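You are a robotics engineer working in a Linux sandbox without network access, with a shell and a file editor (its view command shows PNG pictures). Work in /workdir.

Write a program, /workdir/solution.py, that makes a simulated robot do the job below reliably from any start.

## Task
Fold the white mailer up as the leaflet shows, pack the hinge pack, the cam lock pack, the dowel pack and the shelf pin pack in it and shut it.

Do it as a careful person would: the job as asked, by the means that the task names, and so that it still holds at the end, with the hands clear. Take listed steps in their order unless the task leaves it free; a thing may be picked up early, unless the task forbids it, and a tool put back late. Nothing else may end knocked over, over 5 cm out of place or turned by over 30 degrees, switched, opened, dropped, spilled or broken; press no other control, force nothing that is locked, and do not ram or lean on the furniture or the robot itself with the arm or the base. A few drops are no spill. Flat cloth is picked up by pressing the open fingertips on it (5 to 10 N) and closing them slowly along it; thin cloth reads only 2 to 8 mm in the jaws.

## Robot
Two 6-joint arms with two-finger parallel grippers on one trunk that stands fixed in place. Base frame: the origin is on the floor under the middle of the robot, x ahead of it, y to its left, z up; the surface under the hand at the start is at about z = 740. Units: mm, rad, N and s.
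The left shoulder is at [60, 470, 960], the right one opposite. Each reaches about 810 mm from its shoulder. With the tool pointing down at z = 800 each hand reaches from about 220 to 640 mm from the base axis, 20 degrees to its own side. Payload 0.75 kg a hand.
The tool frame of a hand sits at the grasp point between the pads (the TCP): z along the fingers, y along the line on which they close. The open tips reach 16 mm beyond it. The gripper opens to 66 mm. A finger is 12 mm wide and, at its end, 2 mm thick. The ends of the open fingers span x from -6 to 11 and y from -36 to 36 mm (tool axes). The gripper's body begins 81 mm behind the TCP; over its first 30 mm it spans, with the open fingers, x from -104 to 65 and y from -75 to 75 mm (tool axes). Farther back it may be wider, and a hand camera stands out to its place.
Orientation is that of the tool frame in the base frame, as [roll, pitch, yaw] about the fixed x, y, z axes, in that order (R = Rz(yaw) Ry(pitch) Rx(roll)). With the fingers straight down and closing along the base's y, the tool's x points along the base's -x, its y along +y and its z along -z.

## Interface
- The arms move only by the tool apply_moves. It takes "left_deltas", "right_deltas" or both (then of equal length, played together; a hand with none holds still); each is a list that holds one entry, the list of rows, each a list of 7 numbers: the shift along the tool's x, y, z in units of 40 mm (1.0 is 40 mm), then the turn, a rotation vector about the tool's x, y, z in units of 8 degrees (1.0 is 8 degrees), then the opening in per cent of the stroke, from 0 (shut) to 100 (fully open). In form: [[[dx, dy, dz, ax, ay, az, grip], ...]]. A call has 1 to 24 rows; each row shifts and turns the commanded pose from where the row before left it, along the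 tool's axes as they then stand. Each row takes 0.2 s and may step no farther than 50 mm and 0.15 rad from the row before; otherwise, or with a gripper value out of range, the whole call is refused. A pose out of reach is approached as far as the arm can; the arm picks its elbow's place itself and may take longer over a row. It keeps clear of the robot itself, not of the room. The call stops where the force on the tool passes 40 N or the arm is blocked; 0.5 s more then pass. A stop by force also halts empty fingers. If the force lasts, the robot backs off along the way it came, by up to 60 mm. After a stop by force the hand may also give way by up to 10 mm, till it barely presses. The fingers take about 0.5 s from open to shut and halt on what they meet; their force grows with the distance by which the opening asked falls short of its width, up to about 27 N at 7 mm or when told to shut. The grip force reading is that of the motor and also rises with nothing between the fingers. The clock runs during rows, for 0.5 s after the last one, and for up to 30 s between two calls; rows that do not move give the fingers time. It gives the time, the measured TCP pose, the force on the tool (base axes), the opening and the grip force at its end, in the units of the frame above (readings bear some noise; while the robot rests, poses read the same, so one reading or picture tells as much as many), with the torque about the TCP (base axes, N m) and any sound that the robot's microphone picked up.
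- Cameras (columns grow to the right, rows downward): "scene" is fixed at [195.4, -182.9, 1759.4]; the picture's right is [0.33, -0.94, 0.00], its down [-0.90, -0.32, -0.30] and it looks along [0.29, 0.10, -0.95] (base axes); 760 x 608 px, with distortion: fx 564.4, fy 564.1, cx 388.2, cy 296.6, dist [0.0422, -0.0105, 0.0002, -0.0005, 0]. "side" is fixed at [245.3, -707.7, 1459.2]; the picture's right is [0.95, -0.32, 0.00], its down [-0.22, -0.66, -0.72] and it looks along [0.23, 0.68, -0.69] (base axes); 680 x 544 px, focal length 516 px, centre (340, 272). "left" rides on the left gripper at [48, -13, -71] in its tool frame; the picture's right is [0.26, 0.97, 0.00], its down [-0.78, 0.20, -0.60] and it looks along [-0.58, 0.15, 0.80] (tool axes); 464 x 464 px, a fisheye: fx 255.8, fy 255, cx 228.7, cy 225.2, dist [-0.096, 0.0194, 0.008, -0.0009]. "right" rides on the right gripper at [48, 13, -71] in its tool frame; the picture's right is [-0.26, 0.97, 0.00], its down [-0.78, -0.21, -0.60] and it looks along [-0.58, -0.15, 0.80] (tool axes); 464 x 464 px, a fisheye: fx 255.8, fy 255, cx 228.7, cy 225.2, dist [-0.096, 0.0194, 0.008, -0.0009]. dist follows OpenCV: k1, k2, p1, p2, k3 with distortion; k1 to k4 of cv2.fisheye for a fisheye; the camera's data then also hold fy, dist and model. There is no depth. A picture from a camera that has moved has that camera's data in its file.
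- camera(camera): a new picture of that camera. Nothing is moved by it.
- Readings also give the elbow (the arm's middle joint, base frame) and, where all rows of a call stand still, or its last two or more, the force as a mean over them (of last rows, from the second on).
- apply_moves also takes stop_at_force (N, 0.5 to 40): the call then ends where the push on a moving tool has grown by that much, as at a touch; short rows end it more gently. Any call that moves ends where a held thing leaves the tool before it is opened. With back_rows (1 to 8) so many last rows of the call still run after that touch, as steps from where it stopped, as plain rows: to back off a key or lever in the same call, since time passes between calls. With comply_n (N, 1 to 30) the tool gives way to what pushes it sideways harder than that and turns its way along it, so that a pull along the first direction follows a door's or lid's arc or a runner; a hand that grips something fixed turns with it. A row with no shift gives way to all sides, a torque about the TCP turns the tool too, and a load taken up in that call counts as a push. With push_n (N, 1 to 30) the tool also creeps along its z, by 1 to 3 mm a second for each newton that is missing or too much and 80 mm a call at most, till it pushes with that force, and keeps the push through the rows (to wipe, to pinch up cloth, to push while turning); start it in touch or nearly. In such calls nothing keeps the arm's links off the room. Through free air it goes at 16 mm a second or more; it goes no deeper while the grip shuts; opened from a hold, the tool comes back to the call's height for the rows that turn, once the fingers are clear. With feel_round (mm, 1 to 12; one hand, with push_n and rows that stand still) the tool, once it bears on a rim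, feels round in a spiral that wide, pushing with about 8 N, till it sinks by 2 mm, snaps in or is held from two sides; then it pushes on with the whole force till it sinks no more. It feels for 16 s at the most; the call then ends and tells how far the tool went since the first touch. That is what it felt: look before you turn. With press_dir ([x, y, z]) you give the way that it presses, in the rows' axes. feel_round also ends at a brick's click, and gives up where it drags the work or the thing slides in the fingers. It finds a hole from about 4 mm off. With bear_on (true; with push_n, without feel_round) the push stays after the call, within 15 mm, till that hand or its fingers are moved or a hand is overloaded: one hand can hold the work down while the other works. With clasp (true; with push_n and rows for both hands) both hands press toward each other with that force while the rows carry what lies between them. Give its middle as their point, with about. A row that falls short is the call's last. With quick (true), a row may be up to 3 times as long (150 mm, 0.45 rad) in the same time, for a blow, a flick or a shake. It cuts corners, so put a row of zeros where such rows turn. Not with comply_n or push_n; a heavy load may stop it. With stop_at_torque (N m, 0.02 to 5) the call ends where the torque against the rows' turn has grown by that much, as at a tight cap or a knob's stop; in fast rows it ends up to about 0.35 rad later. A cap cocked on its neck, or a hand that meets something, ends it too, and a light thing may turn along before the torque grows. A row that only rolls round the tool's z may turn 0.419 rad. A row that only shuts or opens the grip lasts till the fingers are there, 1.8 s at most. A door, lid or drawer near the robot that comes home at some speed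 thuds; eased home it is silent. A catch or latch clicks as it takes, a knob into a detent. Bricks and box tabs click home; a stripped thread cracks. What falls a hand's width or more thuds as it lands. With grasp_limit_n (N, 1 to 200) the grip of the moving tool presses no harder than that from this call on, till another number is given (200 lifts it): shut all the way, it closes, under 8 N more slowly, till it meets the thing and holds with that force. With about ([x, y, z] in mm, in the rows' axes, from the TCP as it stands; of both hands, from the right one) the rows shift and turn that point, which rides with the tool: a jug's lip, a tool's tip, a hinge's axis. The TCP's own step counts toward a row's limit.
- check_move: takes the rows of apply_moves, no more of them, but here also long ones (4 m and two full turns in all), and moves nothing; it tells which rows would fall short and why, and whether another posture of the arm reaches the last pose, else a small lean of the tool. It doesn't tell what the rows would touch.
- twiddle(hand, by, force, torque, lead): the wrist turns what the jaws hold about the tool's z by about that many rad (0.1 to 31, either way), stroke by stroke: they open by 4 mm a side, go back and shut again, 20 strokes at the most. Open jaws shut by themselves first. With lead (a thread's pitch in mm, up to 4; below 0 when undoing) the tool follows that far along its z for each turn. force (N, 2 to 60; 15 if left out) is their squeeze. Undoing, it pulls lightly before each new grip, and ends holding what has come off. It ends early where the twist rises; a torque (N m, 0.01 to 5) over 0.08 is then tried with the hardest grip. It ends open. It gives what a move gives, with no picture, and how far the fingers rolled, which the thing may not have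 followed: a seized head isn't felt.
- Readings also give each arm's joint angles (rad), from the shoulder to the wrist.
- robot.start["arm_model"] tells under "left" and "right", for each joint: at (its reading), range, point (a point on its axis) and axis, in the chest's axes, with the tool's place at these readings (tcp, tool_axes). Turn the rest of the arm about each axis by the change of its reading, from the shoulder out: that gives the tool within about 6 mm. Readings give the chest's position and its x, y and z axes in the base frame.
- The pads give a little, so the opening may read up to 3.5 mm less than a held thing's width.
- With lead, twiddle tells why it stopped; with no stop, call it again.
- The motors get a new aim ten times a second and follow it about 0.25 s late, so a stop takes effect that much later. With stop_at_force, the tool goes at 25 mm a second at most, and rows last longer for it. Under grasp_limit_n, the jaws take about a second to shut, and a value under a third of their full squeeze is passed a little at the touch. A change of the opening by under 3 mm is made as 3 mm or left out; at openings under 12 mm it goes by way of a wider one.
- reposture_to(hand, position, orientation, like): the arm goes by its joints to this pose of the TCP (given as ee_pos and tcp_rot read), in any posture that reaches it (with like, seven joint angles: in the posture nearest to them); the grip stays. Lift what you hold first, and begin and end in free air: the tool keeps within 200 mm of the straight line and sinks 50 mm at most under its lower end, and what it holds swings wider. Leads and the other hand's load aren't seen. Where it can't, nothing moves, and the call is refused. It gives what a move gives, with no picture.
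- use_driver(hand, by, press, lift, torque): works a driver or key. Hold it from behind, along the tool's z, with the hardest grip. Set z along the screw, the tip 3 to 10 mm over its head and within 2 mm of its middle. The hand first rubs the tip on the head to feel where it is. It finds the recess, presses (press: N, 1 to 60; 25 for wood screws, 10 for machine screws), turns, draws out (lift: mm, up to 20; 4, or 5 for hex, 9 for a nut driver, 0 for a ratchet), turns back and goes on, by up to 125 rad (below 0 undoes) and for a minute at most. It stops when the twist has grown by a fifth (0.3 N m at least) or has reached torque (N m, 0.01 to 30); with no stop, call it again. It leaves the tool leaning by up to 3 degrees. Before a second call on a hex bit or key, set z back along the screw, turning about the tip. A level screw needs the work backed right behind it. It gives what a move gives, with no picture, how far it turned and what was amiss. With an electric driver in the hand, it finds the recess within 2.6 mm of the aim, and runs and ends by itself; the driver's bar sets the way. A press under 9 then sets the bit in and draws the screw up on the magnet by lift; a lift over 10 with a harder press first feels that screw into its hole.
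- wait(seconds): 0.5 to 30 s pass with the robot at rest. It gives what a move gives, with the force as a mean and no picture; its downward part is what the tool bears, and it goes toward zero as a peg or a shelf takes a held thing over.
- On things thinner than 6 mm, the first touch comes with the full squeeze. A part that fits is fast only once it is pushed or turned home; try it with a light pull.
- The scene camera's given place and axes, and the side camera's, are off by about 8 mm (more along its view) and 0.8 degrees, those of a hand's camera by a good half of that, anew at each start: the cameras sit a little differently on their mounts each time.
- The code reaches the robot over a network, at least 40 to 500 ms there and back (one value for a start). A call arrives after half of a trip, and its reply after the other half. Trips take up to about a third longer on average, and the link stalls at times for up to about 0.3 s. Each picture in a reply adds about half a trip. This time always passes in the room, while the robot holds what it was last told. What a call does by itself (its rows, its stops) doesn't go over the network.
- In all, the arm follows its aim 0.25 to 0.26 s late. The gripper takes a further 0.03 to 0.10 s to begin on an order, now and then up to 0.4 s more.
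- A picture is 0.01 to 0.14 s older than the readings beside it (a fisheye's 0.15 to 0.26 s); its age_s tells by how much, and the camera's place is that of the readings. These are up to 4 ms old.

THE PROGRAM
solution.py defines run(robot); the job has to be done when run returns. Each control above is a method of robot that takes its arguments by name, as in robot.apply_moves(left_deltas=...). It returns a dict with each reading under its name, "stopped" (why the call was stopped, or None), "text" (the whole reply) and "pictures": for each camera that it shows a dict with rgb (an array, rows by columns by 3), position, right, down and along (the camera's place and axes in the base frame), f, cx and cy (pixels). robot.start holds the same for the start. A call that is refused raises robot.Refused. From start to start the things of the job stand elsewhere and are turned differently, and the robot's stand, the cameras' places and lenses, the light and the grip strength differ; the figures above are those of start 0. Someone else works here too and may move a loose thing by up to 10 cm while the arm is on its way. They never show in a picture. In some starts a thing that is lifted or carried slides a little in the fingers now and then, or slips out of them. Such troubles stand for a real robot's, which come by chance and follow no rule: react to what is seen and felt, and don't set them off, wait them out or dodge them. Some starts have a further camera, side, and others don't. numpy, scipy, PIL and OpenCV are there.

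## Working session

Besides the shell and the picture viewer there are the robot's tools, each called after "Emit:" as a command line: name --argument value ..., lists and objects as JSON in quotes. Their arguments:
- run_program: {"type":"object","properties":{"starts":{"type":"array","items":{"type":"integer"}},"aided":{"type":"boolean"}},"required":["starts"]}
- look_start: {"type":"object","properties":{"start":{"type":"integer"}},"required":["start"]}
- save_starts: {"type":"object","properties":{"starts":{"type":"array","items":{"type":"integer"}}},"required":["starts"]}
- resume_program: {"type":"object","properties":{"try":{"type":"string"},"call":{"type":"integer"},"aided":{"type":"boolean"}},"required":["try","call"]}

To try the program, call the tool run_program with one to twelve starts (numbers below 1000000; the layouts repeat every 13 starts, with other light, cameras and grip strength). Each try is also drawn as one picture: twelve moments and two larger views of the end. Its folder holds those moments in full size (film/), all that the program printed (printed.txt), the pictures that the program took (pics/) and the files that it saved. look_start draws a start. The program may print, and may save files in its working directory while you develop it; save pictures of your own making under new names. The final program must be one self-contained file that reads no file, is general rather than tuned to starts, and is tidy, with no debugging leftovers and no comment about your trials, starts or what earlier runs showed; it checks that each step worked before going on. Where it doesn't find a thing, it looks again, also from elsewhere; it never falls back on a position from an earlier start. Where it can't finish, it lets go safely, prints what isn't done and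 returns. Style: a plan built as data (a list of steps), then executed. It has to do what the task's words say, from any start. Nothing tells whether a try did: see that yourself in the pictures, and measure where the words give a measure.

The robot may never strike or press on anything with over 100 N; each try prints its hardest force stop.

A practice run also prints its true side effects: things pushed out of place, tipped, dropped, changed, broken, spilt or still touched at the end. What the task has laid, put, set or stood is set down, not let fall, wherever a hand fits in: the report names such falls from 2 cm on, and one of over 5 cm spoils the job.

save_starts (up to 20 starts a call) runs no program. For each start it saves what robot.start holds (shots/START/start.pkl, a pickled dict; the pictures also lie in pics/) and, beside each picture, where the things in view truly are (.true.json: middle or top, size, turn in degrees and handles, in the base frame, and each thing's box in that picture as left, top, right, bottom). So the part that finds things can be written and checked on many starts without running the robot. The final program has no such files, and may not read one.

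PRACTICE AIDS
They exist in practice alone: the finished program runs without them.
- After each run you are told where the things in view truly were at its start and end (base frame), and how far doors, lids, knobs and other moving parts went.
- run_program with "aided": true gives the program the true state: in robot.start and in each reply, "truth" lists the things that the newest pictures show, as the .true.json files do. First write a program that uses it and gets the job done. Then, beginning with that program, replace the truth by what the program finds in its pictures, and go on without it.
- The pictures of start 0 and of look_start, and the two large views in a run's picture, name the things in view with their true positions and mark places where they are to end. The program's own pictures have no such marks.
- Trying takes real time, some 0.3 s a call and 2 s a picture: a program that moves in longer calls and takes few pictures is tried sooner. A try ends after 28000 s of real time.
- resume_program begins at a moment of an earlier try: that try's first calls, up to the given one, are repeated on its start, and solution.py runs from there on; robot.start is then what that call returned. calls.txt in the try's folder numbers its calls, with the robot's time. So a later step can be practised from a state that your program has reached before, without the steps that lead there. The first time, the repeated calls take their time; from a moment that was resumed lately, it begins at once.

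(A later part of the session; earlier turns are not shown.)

View /workdir/tmp/s.png

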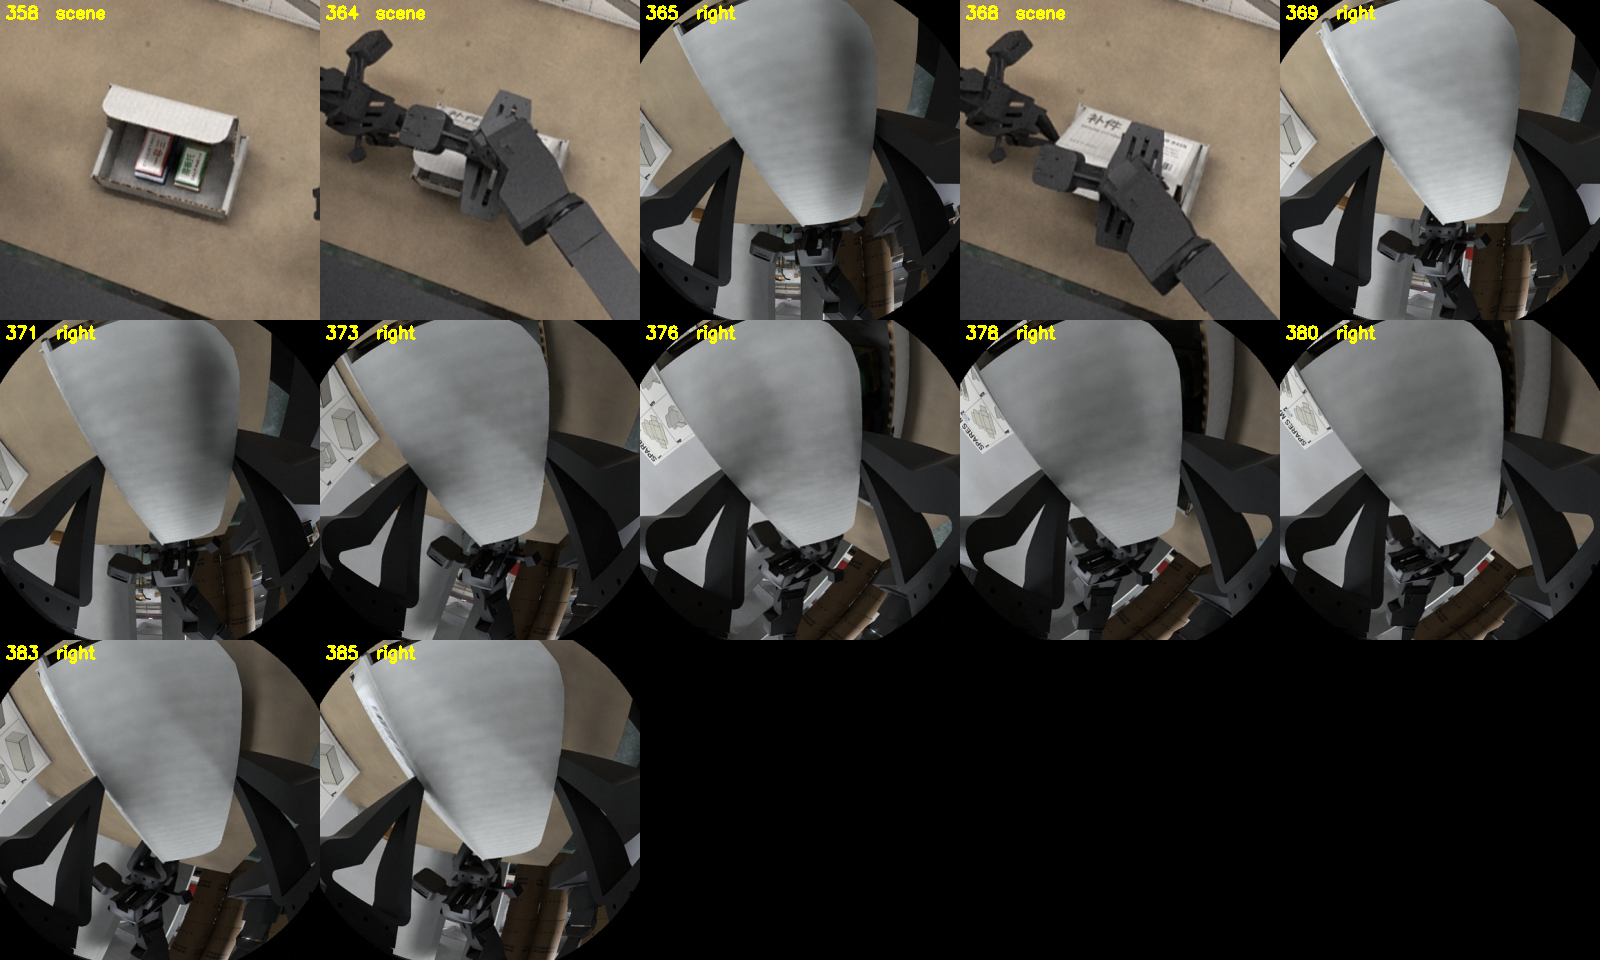

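```bash
cd /workdir/dev; wc -l *.py | tail -60; cat lid.py; cat exp30.py; cat devrt.py; cat build.py
```

```text
     5 base.py
    10 build.py
   112 calib.py
    50 cam.py
   155 carry.py
    73 devrt.py
    98 dry.py
    21 exp1.py
     6 exp10.py
    19 exp11.py
    27 exp12.py
    22 exp13.py
     8 exp14.py
    27 exp15.py
    24 exp16.py
     6 exp17.py
     7 exp18.py
    18 exp19.py
    18 exp2.py
     6 exp20.py
     6 exp21.py
     8 exp22.py
     7 exp23.py
     8 exp24.py
     7 exp25.py
    15 exp26.py
    11 exp27.py
    11 exp28.py
     7 exp29.py
    19 exp3.py
     7 exp30.py
    23 exp4.py
    24 exp5.py
    22 exp6.py
    27 exp7.py
    10 exp8.py
    10 exp9.py
    60 fit0.py
   101 kin.py
    94 lid.py
    88 mailer.py
    31 mot0.py
   174 motion.py
    62 packs.py
    12 show.py
   367 steps.py
    11 view.py
   132 vision.py
  2066 total
# ---------------------------------------------------------------- shutting
def under_flap(side, x):
    """The way to the front wall beneath the overhanging flap."""
    return [side.way((x, y, z), leaning(lean, -BACK), rz(np.radians(turn)) @ -OUT, 32.0, pace=pace)
            for y, z, lean, turn, pace in ((-80, 80, 22, TURN, 40), (-62, 76, 24, TURN, 12), (-57, 48, 16, TURN * 0.6, 12))]


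def hold_front(job, hand, x=35.0):
    """Pinches the front wall and bears down on it."""
    side = job.side(hand)
    around, way_in = front_grip(side, grip=32.0, x=x, wall=92), under_flap(side, x)
    shut = around._replace(grip=0.0)
    job.go('hold front', **{hand: job.toward(hand, way_in[0]) + way_in[1:] + [around] + [shut] * 3 + [shut._replace(push=-f * UP) for f in (7, 14)]})


def duck_out(job, hand, x=35.0):
    on, way_out = job.here(hand)._replace(grip=32.0), under_flap(job.side(hand), x)[::-1]
    job.go('duck out', **{hand: [on._replace(grip=14.0), on, on] + way_out + job.away(hand, way_out[-1])})


TURN = 12
def bend_flap(job, hand, upto=94):
    """Pinches the tuck flap by its corner and turns it over."""
    side = job.side(hand)

    def pinch(angle, grip=0.0, pace=10.0):
        folds = {**job.mailer.folds, 'flap': angle}
        along = Mailer(0, 0, 0, folds).along(BACK, 'flap')
        return side.way(on_panel('flap', folds, 54, 225.5 + 17, 0.0)[0], 0.47 * along + 0.88 * OUT, along, grip, pace=pace)

    job.go('flap in', **{hand: job.toward(hand, backed(pinch(0, 40), 100, 30)) + [pinch(0, 40, 15)] * 2 + [pinch(0)] * 3})
    for part in ((20, 40, 60), (80, upto)):
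        job.go('flap', **{hand: [pinch(a, pace=20) for a in part]})
        look(job, 'side')
    job.dwell(4)
    job.go('flap ease', **{hand: [pinch(a, pace=30) for a in (75, 52)] + [pinch(52, 24)] * 3 + [backed(pinch(52, 24), 70, 15)]})
    job.mailer = job.mailer.folded({'flap': 52})


def bend_wing(job, hand, upto=160):
    """Pushes a wing of the lid so far round that it springs back to square."""
    side = job.side(hand)

    def behind(angle, force, pace=9.0):
        lid = job.mailer.folds['lid'] + force * 3.6 * np.cos(np.radians(angle * 0.9))
        point, normal = on_panel('right wing', {**job.mailer.folds, 'lid': lid, 'right wing': angle}, 87.5 + 43, 115.3 + 66)
        heading = np.interp(angle, (0, 45, 90, 160), (20, 0, -10, -34))
        return side.way(point, leaning(70, rz(np.radians(heading)) @ OUT), -BACK, pace=pace, press=normal, force=force)

    job.go('wing in', **{hand: job.toward(hand, backed(behind(-26, 0), 70, 40)) + [behind(-26, 0, 20)]})
    for part in ((0, 25, 50), (75, 100, 120), (140, upto)):
        job.go('wing', **{hand: [behind(a, 3.0) for a in part]})
    job.dwell(6)
    look(job, 'side')
    job.go('wing back', **{hand: [behind(a, 0, 14) for a in (140, 115, 90, 70)] + [backed(behind(70, 0), 70)]})
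    job.mailer = job.mailer.folded({hand + ' wing': 90})


def pin_side(job, hand, force=22.0):
    job.hold(hand, (95.5, -10), leaning(42, OUT), force=force, level=62.0)


def corner_grip(side, lid, flap, lean, grip=None, pace=8.0, force=0.0, x=15.0):
    """One finger on the lid near its front crease; the other on the tuck flap, or clear of it at a given opening."""
    folds = {'back': 90, 'lid': lid, 'flap': flap}
    top, normal = on_panel('lid', folds, x, 225.5 - 20)
    if grip is None:
        across = on_panel('flap', folds, x, 225.5 + 32)[0] - top
        grip, lean = np.linalg.norm(across), np.degrees(np.arctan2(-across[2], -across[1]))
    wrist = leaning(lean, -BACK) + 0.25 * OUT
    across = -np.cos(np.radians(lean)) * BACK - np.sin(np.radians(lean)) * UP
    way = side.way(top, wrist, np.cross(wrist, across), grip, -across, pace)
    return way._replace(push=side.axes @ normal * force)


def shut_lid(job, hand):
    side, lid = job.side(hand), job.mailer.folds['lid']
    pin_side(job, OTHER[hand])
    behind = corner_grip(side, lid - 12, 0, -8, 66.0, 12)
    job.go('behind', **{hand: job.toward(hand, lifted(behind, 70, 40)) + [behind]})
    for angle, lean in ((18, -3), (26, 0), (34, 4), (43, 8), (52, 12)):
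        job.go('lid', **{hand: [corner_grip(side, angle, 0, lean, 66.0, force=2.5)]})
        if angle in (34, 52): look(job, 'scene', hand)
    for angle, flap in ((52, 62), (54, 90), (56, 118), (63, 116), (69, 111)):
        job.go('tuck', **{hand: [corner_grip(side, angle, flap, 0, pace=6, force=2.5)] * 2})
        look(job, hand)
    for angle, lean, grip, force in ((72, 25, 44, 3), (80, 15, 50, 4), (90, 10, 50, 6), (90, 10, 50, 12)):
        job.go('down', **{hand: [corner_grip(side, angle, 0, lean, grip, 6, force)]})
        look(job, hand)
    job.dwell(5)
    job.go('off', **{hand: [corner_grip(side, 90, 0, 10, 50), lifted(corner_grip(side, 90, 0, 10, 50), 60, 6)]})
    look(job, hand)
    job.go('away', **{hand: job.away(hand, job.here(hand))})
    job.let_go(OTHER[hand])
def run(robot):
    spy,st=begin(robot); b=st['body']; job=Job(b,st['M'])
    try:
        hold_front(job,'right'); bend_wing(job,'left'); job.go('away',left=[job.ready('left')]); duck_out(job,'right'); look(job,'scene'); true_pose(job); ckpt(spy,'wings',body=b,M=job.mailer)
        shut_lid(job,'right')
        overview(job,'shut'); ckpt(spy,'shut',body=b,M=job.mailer)
    finally: finish(spy)
# development runtime (not part of the final program)
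import pickle, base64, time, zlib
np.set_printoptions(suppress=True,precision=1,linewidth=200)
class Spy:
    def __init__(s,robot,n=0): s.r=robot; s.n=n; s.start=robot.start; s.Refused=robot.Refused; s.pics=[]; s.truth={}; s.body=None; s.tag=''
    def __getattr__(s,k):
        f=getattr(s.r,k)
        def g(**a):
            r=f(**a); s.n+=1
            if r.get('truth') is not None: s.truth={t['name'].replace('white mailer ',''):t for t in r['truth']}
            if k=='camera' and s.body is not None:
                c=a['camera']; b=s.body
                s.pics.append(dict(n=s.n,tag=s.tag,cam=c,pic=r['pictures'][c],truth=s.truth,pose=b.arms[c].camera(b.arms[c].reading) if c in HANDS else b.fixed[c],
                    tips={h:tuple(b.arms[h].tip()) for h in HANDS},open={h:b.reply[h+'_opening'] for h in HANDS}))
            elif k!='camera' and k!='check_move':
                import re
                extra=[l for l in r['text'].splitlines() if not re.match(r"^(time|(left|right)_(ee_pos|tcp_rot|ft_force|mean force|torque|opening|grip_force|joint angles|elbow)|(left|right) joints allow a turn about the tool's z of|chest position|chest axes|stops so far): [-0-9.,\[\] e]*$",l)]
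                if extra: print('   [%d]'%s.n,extra)
            return r
        return g
def ckpt(spy,name,**st):
    b=st['body']; r,rep=b.robot,b.reply; b.robot=None; b.reply={k:v for k,v in rep.items() if k not in('pictures','truth')}
    enc={k:v for k,v in st.items()}
    pickle.dump(dict(n=spy.n,state=flat(enc)),open('ck_%s.pkl'%name,'wb')); b.robot,b.reply=r,rep
    print('CKPT',name,spy.n)
def flat(o):
    if isinstance(o,Way): return ('@Way',[flat(v) for v in o])
    if isinstance(o,Pack): return ('@Pack',list(o))
    if isinstance(o,dict): return {k:flat(v) for k,v in o.items()}
    if isinstance(o,list): return [flat(v) for v in o]
    if type(o).__name__ in('Body','Arm','Mailer','Job','Pack'): return ('@'+type(o).__name__,flat(o.__dict__))
    return o
def unflat(o):
    if isinstance(o,tuple) and len(o)==2 and isinstance(o[0],str) and o[0][0]=='@':
        C=globals()[o[0][1:]]
        if C in (Way,Pack): return C(*[unflat(v) for v in o[1]])
        x=C.__new__(C); x.__dict__.update(unflat(o[1])); return x
    if isinstance(o,dict): return {k:unflat(v) for k,v in o.items()}
    if isinstance(o,list): return [unflat(v) for v in o]
    return o
def begin(robot):
    if RESUME:
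        c=pickle.loads(zlib.decompress(base64.b64decode(RESUME))); spy=Spy(robot,c['n']); st=unflat(c['state']); st['body'].robot=spy
    else:
        spy=Spy(robot); st=dict(body=Body(spy))
    spy.body=st["body"]; SPY[0]=spy; return spy,st
def finish(spy): pickle.dump(spy.pics,open('pics.pkl','wb'))
def tr(spy,*names):
    T=spy.truth; m=T.get('white mailer')
    return (('M%s %s t%s '%(m['centre'],m['yaw'],m['tilt'])) if m else '')+' '.join(('%s=%.1f' if FINE[0] else '%s=%.0f')%(''.join(w[0] for w in k.split()) if k not in('lid',) else k,t['now']) for k,t in sorted(T.items()) if 'now' in t and (abs(t['now'])>0.6))
def rep(spy,b,M,tag,hands=HANDS):
    p,R=M.frame(); s=''
    for h in hands:
        a=b.arms[h]; t=a.tip().p
        s+=' | %s %s e%s F%s o%.0f'%(h[0],R.T@(t-p)+[0,0,CARD/2],R.T@(t-a.tip(a.aim).p),R.T@np.array(b.reply[h+'_ft_force']),b.reply[h+'_opening'])
    print('%d %s%s  %s'%(spy.n,tag,s,tr(spy)))
def snap(spy,b,tag,*cams):
    spy.tag=tag
    return [b.look(c) for c in cams if c in HANDS or c in b.fixed]
SPY=[None]; FINE=[0]
def trace(job,tag,hands): rep(SPY[0],job.body,job.mailer,tag,hands)
def look(job,*cams): return snap(SPY[0],job.body,'',*cams)
def true_pose(job):
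    m=SPY[0].truth.get('white mailer')
    if m:
        M=job.mailer; T=Mailer(m['centre'][0],m['centre'][1],np.radians(m['yaw']),M.folds)
        if np.hypot(T.x-M.x,T.y-M.y)>1.2 or abs(T.yaw-M.yaw)>0.012: job.mailer=T
def overview(job,tag):
    job.body.move(**{h:[parked(h)] for h in HANDS}); snap(SPY[0],job.body,tag,'side','scene'); true_pose(job); print(tag,tr(SPY[0]))
    job.body.move(**{h:[job.ready(h)] for h in HANDS})
def fold_of(job,name):
    if name not in SPY[0].truth: look(job,name.split()[0])
    return SPY[0].truth[name]['now']
import sys,pickle,base64,zlib,glob
# usage: build.py exp.py [run ckpt]
D='/workdir/dev/'
mods=['kin','cam','mailer','vision','motion','calib']+[m for m in('track','packs','steps','carry','lid') if glob.glob(D+m+'.py')]+['devrt']
res=None
if len(sys.argv)>2:
    f=glob.glob(f'/workdir/runs/{sys.argv[2]}*/ck_{sys.argv[3]}.pkl'); assert len(f)==1,f
    raw=open(f[0],'rb').read(); res=base64.b64encode(zlib.compress(raw)).decode(); print('resume',f[0].split('/')[-2],'call',pickle.loads(raw)['n'])
src=''.join(open(D+m+'.py').read()+'\n' for m in mods)+f'RESUME={res!r}\n'+open(D+sys.argv[1]).read()
compile(src,'s','exec'); open('/workdir/solution.py','w').write(src)
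```

```bash
cd /workdir/dev; cat mailer.py; cat motion.py
```

```text
# ---------------------------------------------------------------- the mailer
# Blank coordinates: origin in the middle of the bottom, x to the right, y toward the lid, z up
# from the card's middle plane. Only the right half is listed; the left one is its mirror image.

TABLE = 740.0
CARD = 2.8
HALF_OUTLINE = np.array([
    (0, -104.5), (5.5, -106), (9.3, -110), (10.5, -115), (95, -115), (95, -113.5), (122, -111),
    (147, -97.5), (147, -62), (144, -59.5), (147, -57.5), (157.5, -57.5), (157.5, -54), (221, -50.5),
    (221, 50.5), (157.5, 54), (157.5, 57.5), (147, 57.5), (144, 59.5), (147, 62), (147, 97.5),
    (122, 111), (97, 113.5), (97, 119), (108, 125), (122, 141), (137, 166), (137, 201), (88, 218.5),
    (88, 225), (82.5, 225), (82.5, 255), (80, 266), (71, 274.5), (60, 277), (0, 277)], float)
SLOTS = [np.array([(88.7, y - 11.7), (88.7, y + 11.7), (93.3, y + 11.7), (93.3, y - 11.7), (88.7, y - 11.7)])
         for y in (-30, 30)]


def mirrored(half):
    return list(half) + [(-x, y) for x, y in half[::-1]]


def make_panels():
    """name: (parent, point on the crease, direction away from the crease, corners)."""
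    panels = {
        'bottom': (None, (0, 0), (0, 1), mirrored([(98.2, -56.6), (98.2, 56.6)])),
        'front': ('bottom', (0, -56.6), (0, -1), mirrored([(95, -115), (95, -56.6)])),
        'back': ('bottom', (0, 56.6), (0, 1), mirrored([(95, 56.6), (95, 115.3)])),
        'lid': ('back', (0, 115.3), (0, 1), mirrored([(87.5, 115.3), (87.5, 225.5)])),
        'flap': ('lid', (0, 225.5), (0, 1), mirrored([(82.5, 225.5), (82.5, 255), (80, 266), (71, 274.5), (60, 277)])),
    }
    for side, s in (('left', -1), ('right', 1)):
        for name, parent, x, corners in (
                ('front ear', 'front', 95, [(95, -113.5), (122, -111), (147, -97.5), (147, -62), (144, -59.5), (95, -58.5)]),
                ('back ear', 'back', 95, [(95, 58.5), (144, 59.5), (147, 62), (147, 97.5), (122, 111), (95, 113.5)]),
                ('outer', 'bottom', 98.2, [(98.2, -57.5), (157.5, -57.5), (157.5, 57.5), (98.2, 57.5)]),
                ('top', side + ' outer', 157.5, [(157.5, -54), (164.4, -53.6), (164.4, 53.6), (157.5, 54)]),
                ('inner', side + ' top', 164.4, [(164.4, -53.6), (221, -50.5), (221, 50.5), (164.4, 53.6)]),
                ('wing', 'lid', 87.5, [(87.5, 117), (97, 119), (108, 125), (122, 141), (137, 166), (137, 201), (87.5, 218.5)])):
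            panels[side + ' ' + name] = (parent, (s * x, 0), (s, 0), [(s * u, v) for u, v in corners[::s]])
    return panels


PANELS = make_panels()


class Mailer:
    """Where the mailer lies and how far each crease is folded (degrees)."""

    def __init__(self, x, y, yaw, folds=None):
        self.x, self.y, self.yaw = x, y, yaw
        self.folds = dict.fromkeys(PANELS, 0.0)
        self.folds.update(folds or {})

    def folded(self, folds):
        return Mailer(self.x, self.y, self.yaw, {**self.folds, **folds})

    def frame(self, panel='bottom'):
        """Shift and turn that take blank coordinates on that panel to the room."""
        parent, (u, v), (du, dv), _ = PANELS[panel]
        if parent is None:
            return np.array([self.x, self.y, TABLE + CARD / 2]), rz(self.yaw)
        p, R = self.frame(parent)
        turn = rexp(np.radians(self.folds[panel]) * np.array([dv, -du, 0.0]))
        crease = np.array([u, v, 0.0])
        return p + R @ (crease - turn @ crease), R @ turn

    def at(self, point, panel='bottom'):
        p, R = self.frame(panel)
        return p + np.asarray(point, float) @ R.T

    def along(self, direction, panel='bottom'):
        return np.asarray(direction, float) @ self.frame(panel)[1].T


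def outline_samples(step=5.0):
    """Points along the flat blank's cut edges, with their outward normals."""
    points, normals = [], []
    for line in [HALF_OUTLINE] + SLOTS:
        for a, b in zip(line[:-1], line[1:]):
            length = np.linalg.norm(b - a)
            if length < 5:
                continue
            t = (b - a) / length
            for u in np.linspace(0, length, max(1, int((length - 3) / step)) + 2)[1:-1]:
                for s in (1, -1):
                    points.append([s * (a[0] + t[0] * u), a[1] + t[1] * u, CARD / 2])
                    normals.append([s * t[1], -t[0], 0])
    return np.array(points), np.array(normals)

# ---------------------------------------------------------------- moving
from collections import namedtuple

TIP = np.array([2.8, 0.0, 16.0])
DOWN = np.diag([-1.0, 1.0, -1.0])
UP = np.array([0, 0, 1.0])
STIFFNESS = np.array([75.0, 250, 220, 25, 85, 15])
FRICTION = np.array([0.15, 0.95, 0.75, 0.04, 0.12, 0.06])
SOFTNESS = np.array([[0, 2.5, 2.6, 8, 14, 0], [3.5, 10.5, 7.7, 3.5, 2.5, 5.5]]).T / 1000
SOFTNESS_SPREAD = np.array([[1, 1, 1, 6, 8, 1], [1, 2.5, 2, 2, 1, 3]]).T / 1000

# A way point: the middle of the finger ends, the tool's axes, the opening in mm, mm per row to get there,
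# and the force (N) with which the fingers push on what they touch there.
Way = namedtuple('Way', 'p R grip pace push', defaults=(None, 30.0, (0.0, 0.0, 0.0)))


class Unfinished(Exception):
    """The job cannot go on."""


class Arm:
    """One arm, with what has been learnt about the errors of its readings and the softness of its joints."""

    def __init__(self, hand, start):
        self.hand = hand
        tool, view = pose_of(start, hand), View(start['pictures'][hand])
        self.given_mount = tool[1].T @ (view.p - tool[0]), tool[1].T @ view.R
        self.errors = np.zeros(18)
        self.command = tool
        self.reading = self.aim = joints_of(start, hand)
        self.drag, self.trim, self.push = np.zeros(6), np.zeros(6), np.zeros(3)
        self.softness, self.rests = SOFTNESS.copy(), []
        self.grip, self.lost = 66.0, True

    def tool(self, q, errors=None):
        e = self.errors if errors is None else errors
        p, R = fk(self.hand, q + e[:6])
        lean, base = rexp(e[9:12]), shoulder(self.hand)
        return lean @ (p - base) + base + e[6:9], lean @ R

    def mount(self, errors=None):
        return nudged(self.given_mount, (self.errors if errors is None else errors)[12:])

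    def camera(self, q, errors=None):
        (p, R), (m, M) = self.tool(q, errors), self.mount(errors)
        return p + R @ m, R @ M

    def tip(self, q=None):
        p, R = self.tool(self.reading if q is None else q)
        return Way(p + R @ TIP, R, self.grip)

    def joints(self, p, R):
        lean, base = rexp(self.errors[9:12]), shoulder(self.hand)
        return ik(self.hand, lean.T @ (p - R @ TIP - base - self.errors[6:9]) + base, lean.T @ R) - self.errors[:6]

    def room(self, p, R):
        """The smallest distance (rad) of any joint from its stop or of the wrist from lying straight."""
        q = self.joints(p, R)
        if np.linalg.norm(self.tip(q).p - p) > 0.5:
            return -1.0
        return min(np.min(q - Q_LOW), np.min(Q_HIGH - q), q[4] - 0.15)

    def learn_softness(self):
        """From a rest in free air: how far each joint sags under load and lags behind its command."""
        self.rests.append((weight_torques(self.hand, self.reading), -self.drag, self.reading - ik(self.hand, *self.command)))
        load, lag, miss = np.transpose(self.rests, (1, 2, 0))
        for j in range(6):
            rows = np.vstack([np.column_stack([load[j], lag[j]]) / 0.002, np.diag(1 / SOFTNESS_SPREAD[j])])
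            self.softness[j] = np.linalg.lstsq(rows, np.r_[miss[j] / 0.002, SOFTNESS[j] / SOFTNESS_SPREAD[j]], rcond=None)[0]

    def restart(self):
        """After a stop the command is only known roughly, from where the arm has sagged to."""
        self.command = fk(self.hand, self.reading - self.softness[:, 0] * weight_torques(self.hand, self.reading))
        self.aim, self.drag, self.push, self.lost = self.reading, np.zeros(6), np.zeros(3), True

    def track(self, ways):
        """Joint angles, opening and push for each row along the way points. The wrist turns as its joints allow."""
        rows, last = [], self.tip(self.aim)._replace(push=self.push)
        for way in ways:
            grip = last.grip if way.grip is None else way.grip
            q0, q1 = self.joints(last.p, last.R), self.joints(way.p, way.R)
            turn = max(np.linalg.norm(rlog(last.R.T @ way.R)), 0.9 * np.max(np.abs(q1 - q0)[3:]))
            count = int(np.ceil(max(np.linalg.norm(way.p - last.p), 300 * turn, 1e-3) / way.pace))
            for u in np.arange(1, count + 1) / count:
                rows.append((self.joints(last.p + u * (way.p - last.p), self.tool(q0 + u * (q1 - q0))[1]), grip,
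                             (1 - u) * np.asarray(last.push) + u * np.asarray(way.push)))
            last = way._replace(grip=grip)
        return rows

    def row(self, q, grip, push):
        """The interface's row toward these joint angles, led by as much as weight, friction and push take away."""
        self.drag = np.clip(self.drag + (q - self.aim) / 0.0012, -1, 1)
        self.aim, self.grip, self.push = q, grip, push
        points, axes, p, R = chain(self.hand, q)
        torques = np.cross(axes, p + R @ TIP - points) @ push / 1000 + FRICTION * self.drag
        slack = np.maximum(self.softness[:, 1] - FRICTION / STIFFNESS, 0)
        lead = (torques / STIFFNESS + slack * np.clip(torques / FRICTION, -1, 1) + self.trim
                - self.softness[:, 0] * weight_torques(self.hand, q))
        p, R = fk(self.hand, np.clip(q + lead, Q_LOW, Q_HIGH))
        p0, R0 = self.command
        shift, turn = R0.T @ (p - p0), rlog(R0.T @ R)
        shift, turn = shift * min(1, 49 / (np.linalg.norm(shift) + 1e-9)), turn * min(1, 0.148 / (np.linalg.norm(turn) + 1e-9))
        self.command = p0 + R0 @ shift, R0 @ rexp(turn)
        return [float(v) for v in (*(shift / 40), *(np.degrees(turn) / 8), np.clip(grip / 0.66, 0, 100))]


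class Body:
    """Both arms and the cameras."""

    def __init__(self, robot):
        self.robot, self.reply = robot, robot.start
        self.arms = {hand: Arm(hand, robot.start) for hand in HANDS}
        self.fixed = {name: None for name in ('scene', 'side') if name in robot.start['pictures']}
        self.heard = ''

    def note(self, reply):
        self.reply = reply
        self.heard += ' '.join(line for line in reply['text'].splitlines() if 'sound' in line.lower() or 'heard' in line.lower())
        for hand, arm in self.arms.items():
            arm.reading = joints_of(reply, hand)

    def reposture(self, hand, q):
        """Goes by the joints, which also makes the commanded pose known."""
        arm = self.arms[hand]
        p, R = fk(hand, q)
        self.note(self.robot.reposture_to(hand=hand, position=p.tolist(), like=np.insert(q, 2, 0.0).tolist(),
                                          orientation=Rot.from_matrix(R).as_euler('xyz').tolist()))
        arm.command, arm.aim, arm.drag, arm.lost = (p, R), q, np.zeros(6), False

    def play(self, tracks, **options):
        count = max(len(track) for track in tracks.values())
        for first in range(0, count, 24):
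            rows = {}
            for hand, track in tracks.items():
                rows[hand + '_deltas'] = [[self.arms[hand].row(*track[min(i, len(track) - 1)])
                                           for i in range(first, min(first + 24, count))]]
            self.note(self.robot.apply_moves(**rows, **options))
            if self.reply['stopped']:
                for arm in self.arms.values():
                    arm.restart()
                return False
        return True

    def move(self, squeeze=None, **ways):
        options = {} if squeeze is None else {'grasp_limit_n': squeeze}
        return self.play({hand: self.arms[hand].track(path) for hand, path in ways.items()}, **options)

    def settle(self, *hands, within=1.0, tries=3):
        """Works free hands onto their aims."""
        for _ in range(tries):
            tracks = {}
            for hand in hands:
                arm = self.arms[hand]
                miss = arm.aim - arm.reading
                if np.linalg.norm(arm.tip().p - arm.tip(arm.aim).p) > within:
                    arm.trim = np.clip(arm.trim + 0.6 * miss * (np.abs(arm.drag) > 0.9), -0.02, 0.02)
                    tracks[hand] = [(arm.aim, arm.grip, arm.push)]
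                    arm.drag = np.where(np.abs(miss) > 0.001, np.sign(miss), 0.0)
            if not tracks:
                return
            self.play(tracks)

    def look(self, camera):
        picture = self.robot.camera(camera=camera)['pictures'][camera]
        if camera in self.arms:
            return View(picture, self.arms[camera].camera(self.arms[camera].reading))
        return View(picture, self.fixed[camera])


def aimed(toward, camera_side):
    """Tool axes with the fingers along one direction and the hand camera (tool x) toward another."""
    z = unit(toward)
    x = unit(np.asarray(camera_side, float) - z * np.dot(camera_side, z))
    return np.column_stack([x, np.cross(z, x), z])
```

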